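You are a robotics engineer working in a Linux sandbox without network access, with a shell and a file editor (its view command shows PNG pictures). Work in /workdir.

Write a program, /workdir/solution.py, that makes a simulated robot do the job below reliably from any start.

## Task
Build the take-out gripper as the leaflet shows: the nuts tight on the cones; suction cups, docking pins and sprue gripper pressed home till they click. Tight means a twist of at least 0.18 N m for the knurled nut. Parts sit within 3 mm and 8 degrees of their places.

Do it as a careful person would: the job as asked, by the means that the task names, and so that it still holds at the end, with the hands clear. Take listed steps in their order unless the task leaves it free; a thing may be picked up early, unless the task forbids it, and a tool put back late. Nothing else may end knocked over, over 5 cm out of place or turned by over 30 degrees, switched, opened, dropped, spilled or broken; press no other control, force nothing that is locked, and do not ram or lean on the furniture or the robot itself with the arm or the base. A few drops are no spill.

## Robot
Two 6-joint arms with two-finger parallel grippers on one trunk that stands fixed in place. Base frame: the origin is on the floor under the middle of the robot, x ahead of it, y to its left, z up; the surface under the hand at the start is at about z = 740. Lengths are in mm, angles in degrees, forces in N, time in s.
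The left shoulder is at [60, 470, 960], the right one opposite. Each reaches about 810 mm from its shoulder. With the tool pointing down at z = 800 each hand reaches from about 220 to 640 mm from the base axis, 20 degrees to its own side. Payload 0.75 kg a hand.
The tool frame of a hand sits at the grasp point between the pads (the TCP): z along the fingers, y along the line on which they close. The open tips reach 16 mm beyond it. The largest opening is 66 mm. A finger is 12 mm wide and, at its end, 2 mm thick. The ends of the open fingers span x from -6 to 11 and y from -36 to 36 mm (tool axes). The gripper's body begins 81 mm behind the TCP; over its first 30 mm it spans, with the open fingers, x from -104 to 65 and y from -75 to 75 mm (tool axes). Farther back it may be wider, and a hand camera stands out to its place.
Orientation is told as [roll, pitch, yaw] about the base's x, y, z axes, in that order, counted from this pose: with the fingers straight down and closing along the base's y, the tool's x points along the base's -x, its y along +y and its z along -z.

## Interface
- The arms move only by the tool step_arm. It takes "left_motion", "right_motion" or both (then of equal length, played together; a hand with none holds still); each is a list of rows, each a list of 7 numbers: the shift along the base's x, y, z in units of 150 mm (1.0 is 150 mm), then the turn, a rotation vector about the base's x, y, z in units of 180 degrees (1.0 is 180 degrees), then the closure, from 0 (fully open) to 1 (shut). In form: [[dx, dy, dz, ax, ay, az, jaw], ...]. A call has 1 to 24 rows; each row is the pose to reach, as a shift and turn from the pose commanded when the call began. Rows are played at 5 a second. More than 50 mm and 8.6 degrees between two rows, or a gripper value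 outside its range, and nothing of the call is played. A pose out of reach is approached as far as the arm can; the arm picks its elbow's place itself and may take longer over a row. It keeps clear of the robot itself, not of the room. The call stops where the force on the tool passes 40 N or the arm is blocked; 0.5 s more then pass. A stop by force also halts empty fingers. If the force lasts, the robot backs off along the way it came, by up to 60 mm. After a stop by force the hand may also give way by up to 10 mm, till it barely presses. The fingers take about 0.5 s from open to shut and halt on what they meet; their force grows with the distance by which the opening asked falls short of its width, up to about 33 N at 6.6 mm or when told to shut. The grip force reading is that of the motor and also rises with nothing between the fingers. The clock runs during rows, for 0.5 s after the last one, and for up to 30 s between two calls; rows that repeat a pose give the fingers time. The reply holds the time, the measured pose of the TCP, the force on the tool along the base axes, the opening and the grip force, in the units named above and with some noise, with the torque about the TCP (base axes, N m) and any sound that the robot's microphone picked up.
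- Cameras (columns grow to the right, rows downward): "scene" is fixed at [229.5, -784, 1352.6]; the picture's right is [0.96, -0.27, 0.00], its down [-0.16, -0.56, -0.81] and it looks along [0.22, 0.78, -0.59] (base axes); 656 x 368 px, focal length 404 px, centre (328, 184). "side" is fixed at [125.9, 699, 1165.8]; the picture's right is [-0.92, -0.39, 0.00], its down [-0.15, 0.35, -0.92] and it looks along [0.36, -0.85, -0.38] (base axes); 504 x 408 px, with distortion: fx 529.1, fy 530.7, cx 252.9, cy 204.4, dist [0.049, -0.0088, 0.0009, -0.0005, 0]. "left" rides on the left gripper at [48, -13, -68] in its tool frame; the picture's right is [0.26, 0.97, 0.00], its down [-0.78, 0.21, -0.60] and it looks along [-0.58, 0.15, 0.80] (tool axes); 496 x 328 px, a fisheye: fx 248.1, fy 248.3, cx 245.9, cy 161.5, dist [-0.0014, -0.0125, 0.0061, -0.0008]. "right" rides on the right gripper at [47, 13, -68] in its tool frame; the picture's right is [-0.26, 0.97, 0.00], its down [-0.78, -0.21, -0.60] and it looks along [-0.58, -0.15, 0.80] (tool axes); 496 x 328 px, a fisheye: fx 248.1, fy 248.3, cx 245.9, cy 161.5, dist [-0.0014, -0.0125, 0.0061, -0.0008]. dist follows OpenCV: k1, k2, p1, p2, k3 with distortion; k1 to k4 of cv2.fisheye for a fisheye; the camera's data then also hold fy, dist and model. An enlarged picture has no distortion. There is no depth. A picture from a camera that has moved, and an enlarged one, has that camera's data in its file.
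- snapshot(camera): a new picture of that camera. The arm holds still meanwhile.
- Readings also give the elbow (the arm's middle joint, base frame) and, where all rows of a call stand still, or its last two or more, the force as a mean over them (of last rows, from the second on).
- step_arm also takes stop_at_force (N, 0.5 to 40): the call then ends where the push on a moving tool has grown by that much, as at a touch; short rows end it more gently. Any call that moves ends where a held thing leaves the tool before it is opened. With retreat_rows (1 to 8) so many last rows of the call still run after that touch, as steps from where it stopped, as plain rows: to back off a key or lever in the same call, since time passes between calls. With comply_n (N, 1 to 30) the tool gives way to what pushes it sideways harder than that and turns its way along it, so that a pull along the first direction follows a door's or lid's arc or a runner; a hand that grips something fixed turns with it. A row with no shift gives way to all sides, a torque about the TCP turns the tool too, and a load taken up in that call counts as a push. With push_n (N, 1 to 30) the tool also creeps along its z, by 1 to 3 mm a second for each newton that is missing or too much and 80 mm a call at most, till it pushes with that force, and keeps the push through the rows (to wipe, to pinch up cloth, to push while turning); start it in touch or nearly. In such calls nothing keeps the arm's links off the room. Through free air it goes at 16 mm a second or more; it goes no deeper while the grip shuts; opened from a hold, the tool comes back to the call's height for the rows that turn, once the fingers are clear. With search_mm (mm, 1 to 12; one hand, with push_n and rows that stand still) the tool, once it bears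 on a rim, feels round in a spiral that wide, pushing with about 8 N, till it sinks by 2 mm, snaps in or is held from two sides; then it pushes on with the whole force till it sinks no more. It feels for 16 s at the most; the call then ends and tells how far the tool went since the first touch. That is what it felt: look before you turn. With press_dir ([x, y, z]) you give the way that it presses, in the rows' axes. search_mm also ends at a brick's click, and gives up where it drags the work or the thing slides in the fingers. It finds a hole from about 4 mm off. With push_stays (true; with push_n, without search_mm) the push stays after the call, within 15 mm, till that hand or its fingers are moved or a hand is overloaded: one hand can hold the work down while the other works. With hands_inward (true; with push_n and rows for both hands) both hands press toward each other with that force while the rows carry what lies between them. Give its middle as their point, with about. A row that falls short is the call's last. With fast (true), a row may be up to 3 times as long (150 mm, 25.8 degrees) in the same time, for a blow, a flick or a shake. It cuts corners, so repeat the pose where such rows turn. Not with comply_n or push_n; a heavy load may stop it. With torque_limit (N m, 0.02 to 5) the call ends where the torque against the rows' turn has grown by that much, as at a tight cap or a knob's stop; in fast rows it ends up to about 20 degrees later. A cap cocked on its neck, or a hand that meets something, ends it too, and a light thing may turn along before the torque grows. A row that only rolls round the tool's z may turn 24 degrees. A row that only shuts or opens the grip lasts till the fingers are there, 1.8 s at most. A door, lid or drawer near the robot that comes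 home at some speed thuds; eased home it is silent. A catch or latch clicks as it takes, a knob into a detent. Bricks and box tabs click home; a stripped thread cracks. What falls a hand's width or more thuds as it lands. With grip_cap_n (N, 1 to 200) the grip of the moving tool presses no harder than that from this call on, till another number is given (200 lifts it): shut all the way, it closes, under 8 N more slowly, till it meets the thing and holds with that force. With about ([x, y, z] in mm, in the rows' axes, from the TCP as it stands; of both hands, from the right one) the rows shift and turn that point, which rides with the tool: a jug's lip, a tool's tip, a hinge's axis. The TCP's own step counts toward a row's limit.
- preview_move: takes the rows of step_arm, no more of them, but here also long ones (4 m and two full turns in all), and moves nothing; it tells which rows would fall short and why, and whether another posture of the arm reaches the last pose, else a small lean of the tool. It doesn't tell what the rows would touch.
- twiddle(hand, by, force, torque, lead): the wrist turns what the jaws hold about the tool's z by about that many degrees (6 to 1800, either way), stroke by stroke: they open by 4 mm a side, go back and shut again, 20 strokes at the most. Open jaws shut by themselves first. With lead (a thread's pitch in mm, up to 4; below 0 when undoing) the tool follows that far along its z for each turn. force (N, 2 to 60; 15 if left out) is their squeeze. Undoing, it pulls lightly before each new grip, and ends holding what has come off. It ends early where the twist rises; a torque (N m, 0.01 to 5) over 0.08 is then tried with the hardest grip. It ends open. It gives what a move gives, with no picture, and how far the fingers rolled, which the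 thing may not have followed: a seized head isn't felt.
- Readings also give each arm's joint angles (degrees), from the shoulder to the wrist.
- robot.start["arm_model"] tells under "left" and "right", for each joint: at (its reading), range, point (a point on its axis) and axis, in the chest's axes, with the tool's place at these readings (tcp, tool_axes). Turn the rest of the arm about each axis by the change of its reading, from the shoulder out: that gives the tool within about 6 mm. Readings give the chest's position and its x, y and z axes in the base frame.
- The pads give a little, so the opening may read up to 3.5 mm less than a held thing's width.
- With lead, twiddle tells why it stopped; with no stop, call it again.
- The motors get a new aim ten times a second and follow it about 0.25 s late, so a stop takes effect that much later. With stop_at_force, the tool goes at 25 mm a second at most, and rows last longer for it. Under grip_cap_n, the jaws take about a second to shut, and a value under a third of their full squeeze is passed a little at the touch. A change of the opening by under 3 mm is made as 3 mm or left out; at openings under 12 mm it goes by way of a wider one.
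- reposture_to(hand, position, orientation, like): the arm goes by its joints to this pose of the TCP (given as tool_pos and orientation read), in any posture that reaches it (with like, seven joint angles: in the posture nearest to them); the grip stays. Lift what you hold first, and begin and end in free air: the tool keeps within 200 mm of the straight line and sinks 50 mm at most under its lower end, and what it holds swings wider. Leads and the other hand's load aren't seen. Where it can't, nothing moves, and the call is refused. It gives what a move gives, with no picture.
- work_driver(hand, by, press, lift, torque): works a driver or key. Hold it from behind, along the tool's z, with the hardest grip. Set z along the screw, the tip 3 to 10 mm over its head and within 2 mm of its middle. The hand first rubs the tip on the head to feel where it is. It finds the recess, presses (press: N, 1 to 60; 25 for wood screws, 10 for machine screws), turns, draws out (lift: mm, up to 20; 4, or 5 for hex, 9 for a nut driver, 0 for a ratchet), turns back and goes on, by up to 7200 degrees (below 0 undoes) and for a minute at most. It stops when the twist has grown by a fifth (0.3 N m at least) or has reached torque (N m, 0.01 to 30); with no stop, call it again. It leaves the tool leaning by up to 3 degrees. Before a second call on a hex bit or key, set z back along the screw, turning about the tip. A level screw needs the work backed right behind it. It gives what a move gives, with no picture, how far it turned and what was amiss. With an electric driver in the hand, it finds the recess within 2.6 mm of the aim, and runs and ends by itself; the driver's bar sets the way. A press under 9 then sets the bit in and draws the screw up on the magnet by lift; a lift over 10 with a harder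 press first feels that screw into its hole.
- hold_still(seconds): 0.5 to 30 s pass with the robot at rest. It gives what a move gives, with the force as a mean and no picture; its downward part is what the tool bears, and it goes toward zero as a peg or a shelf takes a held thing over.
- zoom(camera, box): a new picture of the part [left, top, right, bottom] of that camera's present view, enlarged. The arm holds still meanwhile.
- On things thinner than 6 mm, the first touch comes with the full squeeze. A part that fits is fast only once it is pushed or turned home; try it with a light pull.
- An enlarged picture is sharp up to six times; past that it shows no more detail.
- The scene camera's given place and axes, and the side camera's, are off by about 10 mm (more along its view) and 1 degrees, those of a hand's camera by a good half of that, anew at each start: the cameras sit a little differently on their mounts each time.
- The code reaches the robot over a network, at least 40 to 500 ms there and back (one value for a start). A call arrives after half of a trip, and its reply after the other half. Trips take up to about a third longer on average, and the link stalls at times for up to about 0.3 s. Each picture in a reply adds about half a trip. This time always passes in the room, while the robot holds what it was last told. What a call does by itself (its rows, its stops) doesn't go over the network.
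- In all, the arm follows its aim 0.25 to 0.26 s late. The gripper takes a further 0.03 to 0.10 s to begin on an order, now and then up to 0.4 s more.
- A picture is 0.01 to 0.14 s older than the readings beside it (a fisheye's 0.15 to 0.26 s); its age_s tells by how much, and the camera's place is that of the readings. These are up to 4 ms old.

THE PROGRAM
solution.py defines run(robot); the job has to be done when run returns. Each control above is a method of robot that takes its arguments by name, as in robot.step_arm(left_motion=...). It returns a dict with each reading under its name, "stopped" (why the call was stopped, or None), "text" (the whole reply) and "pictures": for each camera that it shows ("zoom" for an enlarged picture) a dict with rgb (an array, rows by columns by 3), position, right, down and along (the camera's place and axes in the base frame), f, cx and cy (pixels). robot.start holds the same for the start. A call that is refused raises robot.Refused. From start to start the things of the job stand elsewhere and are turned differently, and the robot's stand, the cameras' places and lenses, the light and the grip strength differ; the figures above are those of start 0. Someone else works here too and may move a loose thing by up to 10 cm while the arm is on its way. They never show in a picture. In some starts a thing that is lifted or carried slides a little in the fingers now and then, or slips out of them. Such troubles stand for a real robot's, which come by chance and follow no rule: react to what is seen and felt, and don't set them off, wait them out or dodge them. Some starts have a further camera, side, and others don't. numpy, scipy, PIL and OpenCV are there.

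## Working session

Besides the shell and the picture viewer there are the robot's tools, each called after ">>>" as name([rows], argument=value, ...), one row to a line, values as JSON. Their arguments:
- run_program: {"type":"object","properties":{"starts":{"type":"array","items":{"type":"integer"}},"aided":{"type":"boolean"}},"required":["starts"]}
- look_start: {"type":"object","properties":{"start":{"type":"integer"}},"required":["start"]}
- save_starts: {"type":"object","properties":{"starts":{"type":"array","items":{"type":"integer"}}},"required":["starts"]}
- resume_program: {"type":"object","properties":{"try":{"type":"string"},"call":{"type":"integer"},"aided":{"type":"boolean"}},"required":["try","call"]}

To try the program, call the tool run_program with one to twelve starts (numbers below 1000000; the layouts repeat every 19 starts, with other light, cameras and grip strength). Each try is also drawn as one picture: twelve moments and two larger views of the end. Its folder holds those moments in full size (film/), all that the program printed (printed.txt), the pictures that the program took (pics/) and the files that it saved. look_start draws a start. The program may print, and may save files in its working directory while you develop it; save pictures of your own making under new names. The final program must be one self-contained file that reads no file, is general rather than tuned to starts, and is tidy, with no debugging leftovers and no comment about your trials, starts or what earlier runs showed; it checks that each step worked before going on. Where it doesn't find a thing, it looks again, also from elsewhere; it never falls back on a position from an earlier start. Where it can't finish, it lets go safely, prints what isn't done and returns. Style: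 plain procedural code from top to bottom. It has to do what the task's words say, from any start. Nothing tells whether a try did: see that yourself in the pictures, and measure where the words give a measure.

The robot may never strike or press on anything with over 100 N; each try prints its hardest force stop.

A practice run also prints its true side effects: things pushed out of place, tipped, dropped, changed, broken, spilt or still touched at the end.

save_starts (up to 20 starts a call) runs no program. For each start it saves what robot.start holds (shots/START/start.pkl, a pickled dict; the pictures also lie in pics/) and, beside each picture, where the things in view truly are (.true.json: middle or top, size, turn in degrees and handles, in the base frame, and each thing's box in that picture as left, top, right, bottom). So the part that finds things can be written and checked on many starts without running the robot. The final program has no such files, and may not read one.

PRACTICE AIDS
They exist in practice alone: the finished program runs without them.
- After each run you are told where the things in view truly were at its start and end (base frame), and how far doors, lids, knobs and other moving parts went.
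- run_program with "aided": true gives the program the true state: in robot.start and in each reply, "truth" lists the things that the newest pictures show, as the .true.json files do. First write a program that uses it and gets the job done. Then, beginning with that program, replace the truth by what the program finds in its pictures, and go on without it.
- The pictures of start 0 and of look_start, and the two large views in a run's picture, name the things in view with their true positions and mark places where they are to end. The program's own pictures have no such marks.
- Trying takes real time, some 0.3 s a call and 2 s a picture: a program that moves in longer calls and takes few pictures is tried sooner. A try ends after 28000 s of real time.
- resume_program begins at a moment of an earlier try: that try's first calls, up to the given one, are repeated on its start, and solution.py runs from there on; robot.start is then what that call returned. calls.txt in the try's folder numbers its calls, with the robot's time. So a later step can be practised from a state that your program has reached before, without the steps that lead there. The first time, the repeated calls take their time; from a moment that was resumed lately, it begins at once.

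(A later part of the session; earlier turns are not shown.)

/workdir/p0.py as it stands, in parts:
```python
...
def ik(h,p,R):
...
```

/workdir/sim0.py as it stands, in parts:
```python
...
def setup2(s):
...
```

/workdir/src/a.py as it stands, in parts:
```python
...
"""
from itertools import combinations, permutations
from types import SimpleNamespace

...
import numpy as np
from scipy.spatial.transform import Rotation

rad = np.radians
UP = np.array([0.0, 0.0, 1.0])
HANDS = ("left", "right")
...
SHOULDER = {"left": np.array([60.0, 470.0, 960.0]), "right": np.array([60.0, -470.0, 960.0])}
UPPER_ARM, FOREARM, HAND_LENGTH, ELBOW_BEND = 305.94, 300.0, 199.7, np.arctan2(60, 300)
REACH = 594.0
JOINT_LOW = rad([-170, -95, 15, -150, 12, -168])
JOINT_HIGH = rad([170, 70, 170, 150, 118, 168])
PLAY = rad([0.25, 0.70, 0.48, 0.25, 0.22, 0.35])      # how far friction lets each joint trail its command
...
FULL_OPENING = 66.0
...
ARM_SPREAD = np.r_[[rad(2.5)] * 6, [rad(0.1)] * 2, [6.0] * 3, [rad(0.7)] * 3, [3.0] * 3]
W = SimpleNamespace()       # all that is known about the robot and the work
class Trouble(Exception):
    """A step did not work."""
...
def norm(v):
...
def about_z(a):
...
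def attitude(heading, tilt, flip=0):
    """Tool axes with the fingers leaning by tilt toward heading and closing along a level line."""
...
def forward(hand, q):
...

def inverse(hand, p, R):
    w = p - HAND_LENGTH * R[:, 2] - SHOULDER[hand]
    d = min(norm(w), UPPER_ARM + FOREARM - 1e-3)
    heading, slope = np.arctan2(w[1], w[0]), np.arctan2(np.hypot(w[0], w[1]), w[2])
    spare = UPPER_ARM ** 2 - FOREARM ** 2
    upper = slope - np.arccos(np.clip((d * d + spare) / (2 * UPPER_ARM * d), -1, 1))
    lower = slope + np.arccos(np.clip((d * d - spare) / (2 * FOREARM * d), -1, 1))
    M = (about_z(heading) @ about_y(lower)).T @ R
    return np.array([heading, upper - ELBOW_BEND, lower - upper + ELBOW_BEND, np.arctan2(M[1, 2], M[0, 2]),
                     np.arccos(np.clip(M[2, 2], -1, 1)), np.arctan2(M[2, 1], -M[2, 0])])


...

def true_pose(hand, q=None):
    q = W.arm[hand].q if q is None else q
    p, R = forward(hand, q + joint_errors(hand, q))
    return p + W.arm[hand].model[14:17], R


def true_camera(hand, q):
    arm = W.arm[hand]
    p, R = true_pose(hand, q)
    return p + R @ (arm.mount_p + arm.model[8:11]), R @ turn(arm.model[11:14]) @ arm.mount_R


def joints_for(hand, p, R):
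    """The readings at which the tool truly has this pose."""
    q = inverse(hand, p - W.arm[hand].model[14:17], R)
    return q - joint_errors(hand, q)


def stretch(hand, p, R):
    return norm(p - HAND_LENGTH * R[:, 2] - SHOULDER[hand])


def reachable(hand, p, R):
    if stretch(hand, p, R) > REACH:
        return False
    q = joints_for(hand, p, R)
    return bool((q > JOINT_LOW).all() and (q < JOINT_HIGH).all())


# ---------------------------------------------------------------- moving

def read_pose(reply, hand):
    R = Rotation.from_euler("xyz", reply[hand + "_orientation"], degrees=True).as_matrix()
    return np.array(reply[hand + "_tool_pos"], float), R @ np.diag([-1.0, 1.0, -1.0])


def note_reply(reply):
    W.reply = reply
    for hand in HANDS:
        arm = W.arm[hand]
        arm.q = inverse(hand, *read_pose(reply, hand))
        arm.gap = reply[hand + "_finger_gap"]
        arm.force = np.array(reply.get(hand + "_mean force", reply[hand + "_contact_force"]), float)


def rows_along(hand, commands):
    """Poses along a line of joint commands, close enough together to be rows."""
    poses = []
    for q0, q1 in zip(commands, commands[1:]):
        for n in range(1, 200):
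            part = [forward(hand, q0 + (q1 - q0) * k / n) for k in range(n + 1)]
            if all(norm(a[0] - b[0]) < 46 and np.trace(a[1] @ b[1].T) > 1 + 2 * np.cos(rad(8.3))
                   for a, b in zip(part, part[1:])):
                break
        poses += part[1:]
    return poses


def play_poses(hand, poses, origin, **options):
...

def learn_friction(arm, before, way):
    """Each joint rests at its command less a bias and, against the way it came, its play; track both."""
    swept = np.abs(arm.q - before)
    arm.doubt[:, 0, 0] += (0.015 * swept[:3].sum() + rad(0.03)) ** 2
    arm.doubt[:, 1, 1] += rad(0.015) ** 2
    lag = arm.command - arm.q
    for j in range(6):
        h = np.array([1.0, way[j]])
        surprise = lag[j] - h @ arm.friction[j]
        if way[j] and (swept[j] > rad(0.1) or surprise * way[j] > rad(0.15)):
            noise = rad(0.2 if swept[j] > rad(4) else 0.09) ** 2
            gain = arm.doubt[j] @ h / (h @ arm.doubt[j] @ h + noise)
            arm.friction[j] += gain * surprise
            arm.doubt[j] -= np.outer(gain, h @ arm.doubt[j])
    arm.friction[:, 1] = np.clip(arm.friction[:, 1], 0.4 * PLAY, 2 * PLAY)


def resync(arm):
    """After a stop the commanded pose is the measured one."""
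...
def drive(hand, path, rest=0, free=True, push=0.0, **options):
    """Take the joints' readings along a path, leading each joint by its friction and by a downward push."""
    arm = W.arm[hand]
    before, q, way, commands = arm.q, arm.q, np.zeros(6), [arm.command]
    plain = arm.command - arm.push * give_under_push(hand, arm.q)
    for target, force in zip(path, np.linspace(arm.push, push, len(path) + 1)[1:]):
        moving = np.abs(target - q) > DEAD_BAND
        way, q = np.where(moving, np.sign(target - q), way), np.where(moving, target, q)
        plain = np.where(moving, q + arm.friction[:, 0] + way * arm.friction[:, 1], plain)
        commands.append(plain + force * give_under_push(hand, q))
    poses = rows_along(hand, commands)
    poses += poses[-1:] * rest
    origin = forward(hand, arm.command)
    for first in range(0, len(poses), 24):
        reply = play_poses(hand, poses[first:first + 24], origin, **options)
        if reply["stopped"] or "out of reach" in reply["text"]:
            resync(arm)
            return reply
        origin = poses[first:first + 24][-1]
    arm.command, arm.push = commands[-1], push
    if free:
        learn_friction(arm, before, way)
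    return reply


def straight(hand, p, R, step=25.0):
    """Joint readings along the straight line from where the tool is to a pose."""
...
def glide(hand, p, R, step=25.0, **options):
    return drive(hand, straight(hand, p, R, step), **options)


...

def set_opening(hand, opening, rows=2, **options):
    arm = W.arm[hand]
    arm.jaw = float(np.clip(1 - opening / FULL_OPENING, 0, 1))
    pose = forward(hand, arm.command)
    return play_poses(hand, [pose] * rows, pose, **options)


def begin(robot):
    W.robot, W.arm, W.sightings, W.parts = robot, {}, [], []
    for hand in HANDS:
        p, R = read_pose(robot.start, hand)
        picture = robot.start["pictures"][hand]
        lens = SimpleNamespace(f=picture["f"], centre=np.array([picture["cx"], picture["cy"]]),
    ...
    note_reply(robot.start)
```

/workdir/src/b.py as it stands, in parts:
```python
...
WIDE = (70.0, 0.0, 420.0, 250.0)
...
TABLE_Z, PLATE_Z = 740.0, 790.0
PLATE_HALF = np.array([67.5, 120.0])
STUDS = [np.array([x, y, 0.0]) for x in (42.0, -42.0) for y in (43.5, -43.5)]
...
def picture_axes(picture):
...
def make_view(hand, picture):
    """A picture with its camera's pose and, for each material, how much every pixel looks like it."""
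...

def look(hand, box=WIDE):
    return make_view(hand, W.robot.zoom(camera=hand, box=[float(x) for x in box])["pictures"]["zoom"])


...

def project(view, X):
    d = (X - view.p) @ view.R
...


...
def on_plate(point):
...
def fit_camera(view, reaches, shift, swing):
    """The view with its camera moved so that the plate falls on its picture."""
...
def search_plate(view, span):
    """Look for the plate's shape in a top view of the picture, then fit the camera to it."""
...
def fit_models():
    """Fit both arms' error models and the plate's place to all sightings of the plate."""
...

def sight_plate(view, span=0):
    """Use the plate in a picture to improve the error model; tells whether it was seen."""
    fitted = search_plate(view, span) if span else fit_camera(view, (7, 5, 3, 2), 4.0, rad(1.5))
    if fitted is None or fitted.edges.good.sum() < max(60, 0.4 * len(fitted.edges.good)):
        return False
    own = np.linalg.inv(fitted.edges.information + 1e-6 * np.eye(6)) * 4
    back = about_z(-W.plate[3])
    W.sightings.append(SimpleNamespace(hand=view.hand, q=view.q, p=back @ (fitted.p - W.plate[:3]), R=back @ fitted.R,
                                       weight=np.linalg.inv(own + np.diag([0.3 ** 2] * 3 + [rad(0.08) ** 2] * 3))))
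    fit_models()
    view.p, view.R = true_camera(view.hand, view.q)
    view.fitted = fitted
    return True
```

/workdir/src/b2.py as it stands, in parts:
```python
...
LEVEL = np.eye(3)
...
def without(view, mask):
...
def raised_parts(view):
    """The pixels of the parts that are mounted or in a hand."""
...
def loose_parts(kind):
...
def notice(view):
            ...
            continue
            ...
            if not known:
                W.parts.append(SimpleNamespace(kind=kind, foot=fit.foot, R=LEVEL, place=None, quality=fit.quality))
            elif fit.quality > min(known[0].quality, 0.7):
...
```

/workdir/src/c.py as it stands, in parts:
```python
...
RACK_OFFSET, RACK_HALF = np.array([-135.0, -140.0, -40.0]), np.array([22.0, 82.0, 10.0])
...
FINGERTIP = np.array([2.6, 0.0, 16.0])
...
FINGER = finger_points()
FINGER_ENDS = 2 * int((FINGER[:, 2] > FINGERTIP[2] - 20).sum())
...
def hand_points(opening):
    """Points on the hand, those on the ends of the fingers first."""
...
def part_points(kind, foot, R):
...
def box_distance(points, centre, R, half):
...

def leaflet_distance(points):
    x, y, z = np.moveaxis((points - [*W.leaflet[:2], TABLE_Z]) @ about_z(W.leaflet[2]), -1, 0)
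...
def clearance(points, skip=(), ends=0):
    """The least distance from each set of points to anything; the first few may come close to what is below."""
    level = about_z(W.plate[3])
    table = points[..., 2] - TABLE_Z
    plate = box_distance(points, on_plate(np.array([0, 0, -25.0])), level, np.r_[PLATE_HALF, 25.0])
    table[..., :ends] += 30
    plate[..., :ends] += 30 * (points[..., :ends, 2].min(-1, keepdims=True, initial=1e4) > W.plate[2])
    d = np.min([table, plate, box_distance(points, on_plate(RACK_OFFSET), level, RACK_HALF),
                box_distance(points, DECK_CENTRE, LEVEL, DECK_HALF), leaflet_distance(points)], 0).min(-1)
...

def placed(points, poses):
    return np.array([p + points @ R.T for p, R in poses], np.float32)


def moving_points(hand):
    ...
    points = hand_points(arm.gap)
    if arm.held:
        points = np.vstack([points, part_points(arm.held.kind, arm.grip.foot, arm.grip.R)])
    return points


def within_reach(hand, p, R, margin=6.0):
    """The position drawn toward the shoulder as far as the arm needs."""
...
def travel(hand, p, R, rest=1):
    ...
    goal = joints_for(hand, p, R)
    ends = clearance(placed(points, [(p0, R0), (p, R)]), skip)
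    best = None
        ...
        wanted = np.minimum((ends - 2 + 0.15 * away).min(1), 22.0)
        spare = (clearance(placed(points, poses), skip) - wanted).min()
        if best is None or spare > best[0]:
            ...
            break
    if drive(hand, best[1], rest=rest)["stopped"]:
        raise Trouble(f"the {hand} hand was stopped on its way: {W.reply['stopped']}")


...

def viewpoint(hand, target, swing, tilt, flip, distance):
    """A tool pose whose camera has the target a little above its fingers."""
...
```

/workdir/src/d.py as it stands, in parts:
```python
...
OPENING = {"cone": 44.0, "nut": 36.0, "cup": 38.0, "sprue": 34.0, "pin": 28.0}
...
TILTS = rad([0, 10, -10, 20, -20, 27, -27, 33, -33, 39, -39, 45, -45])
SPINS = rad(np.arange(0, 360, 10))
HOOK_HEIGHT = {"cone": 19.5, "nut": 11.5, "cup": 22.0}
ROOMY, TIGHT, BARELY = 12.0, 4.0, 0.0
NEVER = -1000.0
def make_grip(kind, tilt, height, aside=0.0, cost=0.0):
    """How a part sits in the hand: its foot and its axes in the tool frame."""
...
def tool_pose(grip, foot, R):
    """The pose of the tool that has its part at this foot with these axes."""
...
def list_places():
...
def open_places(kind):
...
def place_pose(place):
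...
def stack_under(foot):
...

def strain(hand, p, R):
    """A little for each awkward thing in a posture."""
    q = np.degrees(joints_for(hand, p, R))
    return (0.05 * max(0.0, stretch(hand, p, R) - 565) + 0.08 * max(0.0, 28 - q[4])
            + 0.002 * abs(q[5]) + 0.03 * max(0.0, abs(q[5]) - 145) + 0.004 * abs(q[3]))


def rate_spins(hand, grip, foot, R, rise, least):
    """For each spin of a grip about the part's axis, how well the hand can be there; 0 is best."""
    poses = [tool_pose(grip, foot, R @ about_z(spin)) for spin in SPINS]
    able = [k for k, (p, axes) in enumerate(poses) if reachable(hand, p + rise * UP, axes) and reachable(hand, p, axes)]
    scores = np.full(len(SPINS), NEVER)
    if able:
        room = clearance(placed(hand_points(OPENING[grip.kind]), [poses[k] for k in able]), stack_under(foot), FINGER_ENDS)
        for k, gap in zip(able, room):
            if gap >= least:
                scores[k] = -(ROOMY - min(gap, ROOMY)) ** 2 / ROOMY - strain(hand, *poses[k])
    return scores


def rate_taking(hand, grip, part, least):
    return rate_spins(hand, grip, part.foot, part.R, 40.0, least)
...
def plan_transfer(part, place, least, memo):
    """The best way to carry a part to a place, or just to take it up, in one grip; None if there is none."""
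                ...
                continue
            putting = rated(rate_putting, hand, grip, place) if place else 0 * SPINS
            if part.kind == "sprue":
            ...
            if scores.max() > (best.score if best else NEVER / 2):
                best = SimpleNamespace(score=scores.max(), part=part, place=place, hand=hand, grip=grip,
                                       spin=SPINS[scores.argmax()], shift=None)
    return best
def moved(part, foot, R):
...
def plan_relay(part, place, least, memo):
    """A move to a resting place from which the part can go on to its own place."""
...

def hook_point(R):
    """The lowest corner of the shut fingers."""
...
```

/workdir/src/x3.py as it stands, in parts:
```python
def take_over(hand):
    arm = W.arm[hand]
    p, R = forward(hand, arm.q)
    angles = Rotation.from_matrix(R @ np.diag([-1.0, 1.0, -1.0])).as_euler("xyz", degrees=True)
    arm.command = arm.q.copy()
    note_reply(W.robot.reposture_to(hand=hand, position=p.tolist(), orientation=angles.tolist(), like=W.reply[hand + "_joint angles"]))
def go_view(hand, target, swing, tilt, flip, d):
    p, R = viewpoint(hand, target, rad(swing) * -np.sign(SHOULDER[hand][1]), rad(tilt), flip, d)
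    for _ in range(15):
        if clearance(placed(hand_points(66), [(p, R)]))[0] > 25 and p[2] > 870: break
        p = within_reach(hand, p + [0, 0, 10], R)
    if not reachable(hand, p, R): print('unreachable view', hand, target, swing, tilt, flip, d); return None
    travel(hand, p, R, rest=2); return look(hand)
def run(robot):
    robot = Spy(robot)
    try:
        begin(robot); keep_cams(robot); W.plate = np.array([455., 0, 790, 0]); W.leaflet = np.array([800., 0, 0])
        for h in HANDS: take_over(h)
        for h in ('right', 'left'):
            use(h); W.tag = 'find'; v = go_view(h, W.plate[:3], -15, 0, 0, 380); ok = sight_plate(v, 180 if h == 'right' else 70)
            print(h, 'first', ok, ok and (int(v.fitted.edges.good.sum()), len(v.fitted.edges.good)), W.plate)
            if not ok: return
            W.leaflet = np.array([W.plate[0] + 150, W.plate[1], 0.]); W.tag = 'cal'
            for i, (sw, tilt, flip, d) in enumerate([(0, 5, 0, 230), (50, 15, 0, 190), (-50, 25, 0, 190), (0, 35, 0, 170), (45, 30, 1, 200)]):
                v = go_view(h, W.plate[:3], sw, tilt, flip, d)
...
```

```bash
cd /workdir && python3 - <<'E'
s=open('src/a.py').read()
i=s.index('def inverse'); j=s.index('def true_pose')
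s=s[:i]+'''def stretch(hand, p, R):
    """The distance from shoulder to wrist.  This and what follows take single poses or stacks of them."""
    return np.linalg.norm(p - HAND_LENGTH * R[..., 2] - SHOULDER[hand], axis=-1)


def inverse(hand, p, R):
    x, y, z = (p - HAND_LENGTH * R[..., 2] - SHOULDER[hand]).T
    d = np.minimum(stretch(hand, p, R), UPPER_ARM + FOREARM - 1e-3)
    heading, slope = np.arctan2(y, x), np.arctan2(np.hypot(x, y), z)
    spare = UPPER_ARM ** 2 - FOREARM ** 2
    upper = slope - np.arccos(np.clip((d * d + spare) / (2 * UPPER_ARM * d), -1, 1))
    lower = slope + np.arccos(np.clip((d * d - spare) / (2 * FOREARM * d), -1, 1))
    c, s, cl, sl = np.cos(heading), np.sin(heading), np.cos(lower), np.sin(lower)
    M = np.einsum("ij...,...jk->ik...", [[c * cl, s * cl, -sl], [-s, c, 0 * c], [c * sl, s * sl, cl]], R)
    return np.array([heading, upper - ELBOW_BEND, lower - upper + ELBOW_BEND, np.arctan2(M[1, 2], M[0, 2]),
                     np.arccos(np.clip(M[2, 2], -1, 1)), np.arctan2(M[2, 1], -M[2, 0])]).T


def weight_torques(q):
    """Rough torque of the arm's own weight on shoulder and elbow, N m."""
    q = q.T
    upper, lower = q[1] + ELBOW_BEND, q[1] + q[2]
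    hand = np.sin(lower) * np.cos(q[4]) + np.cos(lower) * np.sin(q[4]) * np.cos(q[3])
    elbow = 4.3 * np.sin(lower) + 0.9 * hand
    return np.array([6.9 * np.sin(upper) + elbow, elbow]).T


def joint_errors(hand, q):
    model = W.arm[hand].model
    error = model[:6] + 0 * q
    error[..., 1:3] += model[6:8] * weight_torques(q)
    return error


def joints_for(hand, p, R):
    """The readings at which the tool truly has this pose."""
    q = inverse(hand, p - W.arm[hand].model[14:17], R)
    return q - joint_errors(hand, q)


def reachable(hand, p, R, reach=REACH):
    q = joints_for(hand, p, R)
    return (stretch(hand, p - W.arm[hand].model[14:17], R) < reach) & ((q > JOINT_LOW) & (q < JOINT_HIGH)).all(-1)


'''+s[j:]
i=s.index('def joints_for',s.index('def true_camera')); j=s.index('# ---------------------------------------------------------------- moving')
s=s[:i]+s[j:]
s=s.replace("REACH = 594.0","REACH, UTMOST_REACH = 593.0, 599.0")
s=s.replace('''def rows_along(hand, commands):''','''def rows_along(hand, commands, fast):''').replace("np.cos(rad(8.3))","np.cos(rad(24 if fast else 8.3))")
s=s.replace("poses = rows_along(hand, commands)",'poses = rows_along(hand, commands, options.get("fast"))')
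s=s.replace('''        arm.force = np.array(reply.get(hand + "_mean force", reply[hand + "_contact_force"]), float)
''','''        if arm.held:
            p, R = true_pose(hand)
            arm.held.foot, arm.held.R = p + R @ arm.grip.foot, R @ arm.grip.R
    W.clicked = W.clicked or any(line.startswith("heard") and "snap" in line for line in reply.get("text", "").split("\\n"))
''')
s=s.replace('''        if reply["stopped"] or "out of reach" in reply["text"]:
            resync(arm)
            return reply
''','''        if reply["stopped"] or "out of reach" in reply["text"]:
            resync(arm)
            raise Trouble(f"the {hand} hand was stopped: {reply['stopped'] or 'out of reach'}")
''').replace('''        learn_friction(arm, before, way)
    return reply
''','''        learn_friction(arm, before, way)
''').replace("    return drive(hand, straight(","    drive(hand, straight(")
s=s.replace('''def set_opening(hand, opening, rows=2, **options):
    arm = W.arm[hand]
    arm.jaw = float(np.clip(1 - opening / FULL_OPENING, 0, 1))
    pose = forward(hand, arm.command)
    return play_poses(hand, [pose] * rows, pose, **options)
''','''def order_opening(hand, opening):
    """The fingers go to this opening during the next move."""
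    W.arm[hand].jaw = float(np.clip(1 - opening / FULL_OPENING, 0, 1))


def set_opening(hand, opening):
    order_opening(hand, opening)
    pose = forward(hand, W.arm[hand].command)
    if play_poses(hand, [pose] * 3, pose)["stopped"]:
        resync(W.arm[hand])
''')
i=s.index('def begin')
s=s[:i]+'''def take_over(hand):
    """Make the pose that the arm is commanded to hold equal to the one that it reports."""
    arm = W.arm[hand]
    p, R = forward(hand, arm.q)
    angles = Rotation.from_matrix(R @ np.diag([-1.0, 1.0, -1.0])).as_euler("xyz", degrees=True)
    arm.command = arm.q.copy()
    note_reply(W.robot.reposture_to(hand=hand, position=p.tolist(), orientation=angles.tolist(),
                                    like=W.reply[hand + "_joint angles"]))


def begin(robot):
    W.robot, W.arm, W.sightings, W.parts, W.places, W.clicked = robot, {}, [], [], list_places(), False
    W.plate, W.leaflet = np.array([455.0, 0.0, PLATE_Z, 0.0]), np.array([800.0, 0.0, 0.0])
    for hand in HANDS:
        p, R = read_pose(robot.start, hand)
        picture = robot.start["pictures"][hand]
        W.arm[hand] = SimpleNamespace(model=np.zeros(len(ARM_SPREAD)), command=inverse(hand, p, R), push=0.0,
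                                      jaw=0.0, held=None, grip=None, friction=np.column_stack([0 * PLAY, PLAY]),
                                      doubt=np.array([np.diag([rad(0.5), 0.25 * play]) ** 2 for play in PLAY]),
                                      mount_p=R.T @ (picture["position"] - p), mount_R=R.T @ picture_axes(picture))
    note_reply(robot.start)
    for hand in HANDS:
        take_over(hand)
'''
open('src/a.py','w').write(s)

s=open('src/b.py').read()
i=s.index('def look(hand'); j=s.index('def project')
s=s[:i]+'''def look(hand):
    return make_view(hand, W.robot.zoom(camera=hand, box=list(WIDE))["pictures"]["zoom"])


'''+s[j:]
i=s.index('def sight_plate')
s=s[:i]+'''def sight_plate(view, span=0):
    """Use the plate in a picture to improve the error model; gives the camera as fitted, or None."""
    clear = without(view, raised_parts(view))
    fitted = search_plate(clear, span) if span else fit_camera(clear, (7, 5, 3, 2), 4.0, rad(1.5))
    if fitted is None or fitted.edges.good.sum() < max(60, 0.4 * len(fitted.edges.good)):
        log('   no plate', fitted and (fitted.edges.good.sum(), len(fitted.edges.good)))  #D
        return None
    own = np.linalg.inv(fitted.edges.information + 1e-6 * np.eye(6)) * 4
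    back = about_z(-W.plate[3])
    seen = SimpleNamespace(hand=view.hand, q=view.q, p=back @ (fitted.p - W.plate[:3]), R=back @ fitted.R,
                           weight=np.linalg.inv(own + np.diag([0.3 ** 2] * 3 + [rad(0.08) ** 2] * 3)))
    W.sightings.append(seen)
    fit_models()
    view.p, view.R = true_camera(view.hand, view.q)
    log('   plate', fitted.edges.good.sum(), len(fitted.edges.good), seen.miss[:3], np.degrees(seen.miss[3:]))  #D
    return seen

'''
open('src/b.py','w').write(s)

s=open('src/c.py').read()
s=s.replace('''def placed(points, poses):
    return np.array([p + points @ R.T for p, R in poses], np.float32)
''','''def placed(points, p, R):
    """Points of the tool in the base frame, for a pose or a stack of poses."""
    return p[..., None, :] + points @ np.swapaxes(R, -1, -2)
''')
s=s.replace('''    plate = box_distance(points, on_plate(np.array([0, 0, -25.0])), level, np.r_[PLATE_HALF, 25.0])
''','''    plate = plate_distance(points)
''').replace('''    level = about_z(W.plate[3])
    table = points''','''    table = points''').replace("box_distance(points, on_plate(RACK_OFFSET), level, RACK_HALF)","box_distance(points, on_plate(RACK_OFFSET), about_z(W.plate[3]), RACK_HALF)")
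s=s.replace('''def leaflet_distance''','''def plate_distance(points):
    return box_distance(points, on_plate(np.array([0, 0, -25.0])), about_z(W.plate[3]), np.r_[PLATE_HALF, 25.0])


def leaflet_distance''')
s=s.replace("ends = clearance(placed(points, [(p0, R0), (p, R)]), skip)","ends = clearance(placed(points, np.array([p0, p]), np.array([R0, R])), skip)")
s=s.replace("spare = (clearance(placed(points, poses), skip) - wanted).min()","spare = (clearance(placed(points, *map(np.array, zip(*poses))), skip) - wanted).min()")
s=s.replace('''    if drive(hand, best[1], rest=rest)["stopped"]:
        raise Trouble(f"the {hand} hand was stopped on its way: {W.reply['stopped']}")
''','''    if best[0] < -1: log('   TRAVEL spare', best[0], ends)  #D
    drive(hand, best[1], rest=rest)
''')
i=s.index('def viewpoint')
s=s[:i].rstrip()+'\n'
s=s.replace("def within_reach(hand, p, R, margin=6.0):","def within_reach(hand, p, R, margin=2.0):").replace("    w = p - HAND_LENGTH * R[:, 2] - SHOULDER[hand]\n    room","    w = p - HAND_LENGTH * R[:, 2] - SHOULDER[hand] - W.arm[hand].model[14:17]\n    room")
open('src/c.py','w').write(s)

s=open('src/d.py').read()
s=s.replace('''SPINS = rad(np.arange(0, 360, 10))
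''','''SPINS = np.array([about_z(angle) for angle in rad(np.arange(0, 360, 10))])
''')
i=s.index('def strain'); j=s.index('def rate_taking')
s=s[:i]+'''def strain(hand, p, R):
    """A little for each awkward thing in a posture."""
    q = np.abs(np.degrees(joints_for(hand, p, R))).T
    return (0.05 * np.maximum(0, stretch(hand, p, R) - 565) + 0.08 * np.maximum(0, 28 - q[4])
            + 0.002 * q[5] + 0.03 * np.maximum(0, q[5] - 145) + 0.004 * q[3])


def rate_spins(hand, grip, foot, R, rise, least):
    """For each spin of a grip about the part's axis, how well the hand can be there; 0 is best."""
    p, axes = tool_pose(grip, foot, R @ SPINS)
    reach = REACH if least >= TIGHT else UTMOST_REACH
    able = reachable(hand, p + rise * UP, axes, reach) & reachable(hand, p, axes, reach)
    room = np.full(len(SPINS), NEVER)
    if able.any():
        room[able] = clearance(placed(hand_points(OPENING[grip.kind]), p[able], axes[able]), stack_under(foot), FINGER_ENDS)
    return np.where(room >= least, -(ROOMY - np.minimum(room, ROOMY)) ** 2 / ROOMY - strain(hand, p, axes), NEVER)


'''+s[j:]
s=s.replace("if place else 0 * SPINS","if place else np.zeros(len(SPINS))")
s=s.replace('''                best = SimpleNamespace(score=scores.max(), part=part, place=place, hand=hand, grip=grip,
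                                       spin=SPINS[scores.argmax()], shift=None)''','''                p, R = tool_pose(grip, part.foot, part.R @ SPINS[scores.argmax()])
                best = SimpleNamespace(score=scores.max(), part=part, place=place, hand=hand, p=p, R=R, shift=None)''')
i=s.index('def hook_point')
s=s[:i]+'''def hook_attitudes():
    """Tool axes at which one corner of the shut fingers is lowest, and that corner."""
    R = np.array([attitude(heading, lean) @ about_z(spin) for heading in rad(np.arange(0, 360, 10))
                  for lean in rad(np.arange(20, 61, 4)) for spin in rad(np.arange(0, 360, 10))])
    R = R[(np.abs(R[:, 2, 0]) > 0.25) & (np.abs(R[:, 2, 1]) < 0.65)]
    return R, FINGERTIP - np.column_stack([5.5 * np.sign(R[:, 2, 0]), 2 * np.clip(R[:, 2, 1] / 0.4, -1, 1), 0 * R[:, 2, 2]])


def plan_slide(part):
    """How to draw a part out of a tight corner with a corner of the shut fingers in its bore."""
    R, corner = hook_attitudes()
    p = part.foot + HOOK_HEIGHT[part.kind] * UP - np.einsum("nij,nj->ni", R, corner)
    fingers, hooks = hand_points(0), []
    for hand in HANDS:
        able = np.flatnonzero(reachable(hand, p + 12 * UP, R, UTMOST_REACH) & reachable(hand, p, R, UTMOST_REACH))
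        able = able[plate_distance(placed(fingers[:2 * len(FINGER):7], p[able], R[able])).min(-1) > -4]
        for some in np.array_split(able, len(able) // 300 + 1) if len(able) else ():
            room = clearance(placed(fingers, p[some], R[some]), [part], FINGER_ENDS)
            scores = np.minimum(room, ROOMY) - 3 * np.abs(R[some, 2, 1]) - strain(hand, p[some], R[some]) / 2
            hooks += [(score, hand, k) for score, k in zip(scores, some)]
    hooks = sorted(hooks, reverse=True)[:60]
    shape, best = part_points(part.kind, part.foot, LEVEL), None
    parts, W.parts = W.parts, [other for other in W.parts if other is not part]
    for direction in rad(np.arange(0, 360, 15)):
        for length in (30, 45, 60, 80, 100, 125):
            shift = length * about_z(direction)[:, 0]
            way = np.outer(np.linspace(0, 1, length // 10 + 1), shift)
            room = clearance(shape + way[:, None], (), len(shape))
            able = [(score, hand, k) for score, hand, k in hooks if reachable(hand, p[k] + shift + 12 * UP, R[k], UTMOST_REACH)]
            if room.min() < min(room[0], 8) - 1 or not able:
                break
            taking = plan_transfer(moved(part, part.foot + shift, LEVEL), None, 8.0, {})
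            if taking:
                for score, hand, k in able[:12]:
                    room = clearance(placed(fingers, p[k] + way, R[k]), (), FINGER_ENDS)
                    score += min(room.min(), ROOMY) - min(room[0], ROOMY) - 0.015 * length + taking.score / 5
                    if best is None or score > best.score:
                        best = SimpleNamespace(score=score, room=room.min(), part=part, hand=hand, p=p[k], R=R[k],
                                               corner=corner[k], shift=shift)
                break
    W.parts = parts
    return best if best and best.room > BARELY - 3 else None


def choose_pair(kind):
    """The part to go on with and its place, such that all parts of the kind get there with the least trouble."""
    parts, places, memo = loose_parts(kind), open_places(kind), {}
    plans = [[plan_transfer(part, place, TIGHT, memo) for place in places] for part in parts]
    scores = np.array([[plan.score if plan else -25 for plan in row] for row in plans])
    scores -= np.array([[4 * part.setbacks] for part in parts])
    i, j = max(zip(*linear_sum_assignment(scores, maximize=True)), key=lambda pair: scores[pair])
    return parts[i], places[j]


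def plan_move(part, place):
    """The next move of a part toward a place: straight there, to a resting place, or a slide."""
    memo = {}
    if plan_transfer(part, None, TIGHT, memo):
        plan = plan_transfer(part, place, TIGHT, memo) or plan_relay(part, place, TIGHT, memo)
        slide = None
    else:
        slide = plan_slide(part) if part.kind in HOOK_HEIGHT else None
        plan = slide if slide and slide.room > TIGHT else None
    plan = (plan or plan_transfer(part, place, 2.0, memo) or plan_relay(part, place, 2.0, memo) or slide
            or plan_transfer(part, place, BARELY, memo) or plan_relay(part, place, BARELY, memo))
    if plan is None:
        raise Trouble(f"no way was found to bring a {part.kind} to its place")
    return plan


def plan_strokes(foot):
    """The hand, the grip and the longest sweep of spins with which a nut can be turned."""
    plans, count = [], len(SPINS)
    for tilt in TILTS:
        grip = make_grip("nut", tilt, 0, 0.0 if tilt else -1.5)
        for hand in HANDS:
            free = rate_spins(hand, grip, foot, LEVEL, 12.0, 7.0) > -4.5
            q = joints_for(hand, *tool_pose(grip, foot, SPINS))
            joined = free & np.roll(free, 1) & (np.abs(q - np.roll(q, 1, 0)).max(1) < rad(25))
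            for first in range(count):
                steps = np.argmin(np.r_[joined[(first - np.arange(30)) % count], False])
                plans.append((steps - 10 * abs(tilt) - 3 * (tilt != 0) - 0.1 * (tilt < 0), steps, hand, grip, first))
    _, steps, hand, grip, first = max((plan for plan in plans if plan[1] >= 2), key=lambda plan: plan[0], default=[0] * 5)
    if not steps:
        raise Trouble("no way was found to turn a nut")
    return hand, grip, first * 2 * np.pi / count, steps * 2 * np.pi / count
'''
open('src/d.py','w').write(s)
s=open('src/a.py').read()
s=s.replace("from itertools import combinations, permutations\n","").replace("from scipy.spatial","from scipy.optimize import linear_sum_assignment\nfrom scipy.spatial")
open('src/a.py','w').write(s)
s=open('src/b2.py').read()
s=s.replace("W.parts.append(SimpleNamespace(kind=kind, foot=fit.foot, R=LEVEL, place=None, quality=fit.quality))","W.parts.append(SimpleNamespace(kind=kind, foot=fit.foot, R=LEVEL, place=None, quality=fit.quality, setbacks=0))")
open('src/b2.py','w').write(s)
E
cat > sim1.py <<'E'
exec(open('/workdir/sim0.py').read().split("if __name__")[0])
for s in ([int(a) for a in sys.argv[1:]] or range(19)):
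    setup2(s); out=[]; t0=time.time()
    for p in W.parts: p.setbacks=0
    for kind in ('cone','nut','sprue','cup','pin'):
        while open_places(kind):
            t1=time.time(); a,b=choose_pair(kind)
            try: m=plan_move(a,b)
            except Trouble: 
                out.append(f'FAIL {kind} {a.foot[:2]}'); a.place=b; a.foot,a.R=place_pose(a.place); continue
            dt='%.0fs'%(time.time()-t1); R=m.R
            if m.shift is not None:
                out.append(f'[slide {kind} {m.hand[0]} room {m.room:.1f} by {m.shift[:2].round()} lean {np.degrees(np.arccos(-R[2,2])):.0f} edge {np.degrees(np.arcsin(R[2,0])):.0f} roll {np.degrees(np.arcsin(R[2,1])):.0f} {dt}]'); a.foot=a.foot+m.shift; continue
            r=clearance(placed(hand_points(OPENING[kind]),m.p,m.R),[a],FINGER_ENDS)
            if not m.place.final: out.append(f'[relay {kind} {m.hand[0]} {dt}]')
            else: a.place=m.place
            if r<5: out.append(f'({kind} room {r:.1f} score {m.score:.0f} tilt {np.degrees(np.arcsin(R[2,0])):.0f})')
            a.foot,a.R=place_pose(m.place)
        if kind=='nut':
            out.append('strokes '+','.join('%s%d:%d'%(h[0],round(np.degrees(np.arcsin(g.R[0,2]))),round(np.degrees(sw))) for h,g,f,sw in (plan_strokes(on_plate(st+22*UP)) for st in STUDS)))
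    print(s,*out,'%.0fs'%(time.time()-t0),flush=True)
E
echo "def log(*a): pass" >> src/dev.py
(python3 sim1.py 0 1 2 3 4 5 6 7 8 9 > v/s1.txt 2>&1 & python3 sim1.py 10 11 12 13 14 15 16 17 18 > v/s2.txt 2>&1; wait); cat v/s1.txt v/s2.txt
```

```text
0 [slide cone r room 4.4 by [ 40. -69.] lean 40 edge 19 roll -34 9s] strokes r-27:110,r0:300,r0:300,r0:300 17s
1 strokes l0:300,l0:300,l0:300,l0:300 8s
2 strokes l0:300,l0:300,l0:300,l0:300 [slide cup l room 12.0 by [21. 21.] lean 40 edge -37 roll 13 7s] 12s
3 [slide cone l room 13.3 by [-8. 29.] lean 40 edge -40 roll 0 3s] strokes r-33:80,r-20:130,r-20:140,r0:300 (cup room 4.5 score -10 tilt -20) 12s
4 [slide nut l room 13.0 by [15. 26.] lean 52 edge -51 roll 8 8s] strokes r-27:110,r0:300,r0:300,r0:300 14s
5 strokes l-27:130,r-20:140,l0:300,r0:300 [slide cup r room 12.8 by [ 15. -26.] lean 48 edge -48 roll 0 14s] 19s
6 strokes r0:300,r0:300,r0:300,r0:300 9s
7 [slide cone l room -0.4 by [  0. 100.] lean 32 edge -20 roll -24 4s] strokes l-27:110,l-33:50,l0:300,l-20:110 [relay sprue r 2s] [relay cup r 3s] [relay cup r 2s] [relay cup r 2s] 22s
8 [slide cone r room 6.2 by [ 40. -69.] lean 32 edge -15 roll 27 8s] strokes r-10:140,r0:300,r0:300,r0:300 (sprue room 4.9 score -6 tilt -20) 16s
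9 [slide nut r room 2.5 by [ 40. -69.] lean 32 edge -15 roll 27 6s] strokes r-33:80,r-20:130,r-20:140,r0:300 14s
10 [slide nut l room -1.4 by [43. 12.] lean 24 edge -24 roll -4 20s] strokes l0:300,r0:300,l0:300,l0:300 29s
11 [relay cone l 2s] [slide nut l room 0.6 by [21. 77.] lean 36 edge -22 roll -27 3s] strokes l-27:80,r-27:100,l-10:140,r0:300 13s
12 [slide nut r room 5.3 by [ -0. -80.] lean 36 edge 34 roll 12 18s] strokes r-10:140,r0:300,l0:300,r0:300 23s
13 strokes r-10:140,r0:300,r0:300,r0:300 5s
14 [slide cone r room 13.7 by [ 15. -26.] lean 44 edge -44 roll 0 7s] strokes l0:300,r-27:100,l0:300,r0:300 13s
15 [relay cone l 1s] strokes l-39:60,r-39:80,l-27:110,r-20:120 (cup room 4.2 score -11 tilt -33) 15s
16 strokes l-20:110,r-39:90,l0:300,r-20:120 [slide cup r room -1.3 by [ 26. -97.] lean 52 edge 43 roll -23 10s] 17s
17 [slide nut l room 11.9 by [ 0. 60.] lean 40 edge -37 roll 13 9s] (nut room 4.7 score -8 tilt -27) strokes l0:300,r0:300,l0:300,r0:300 (sprue room 3.1 score -11 tilt -20) 18s
18 (cone room 4.3 score -8 tilt 27) strokes l-20:110,r-39:90,l0:300,r-20:120 11s
```

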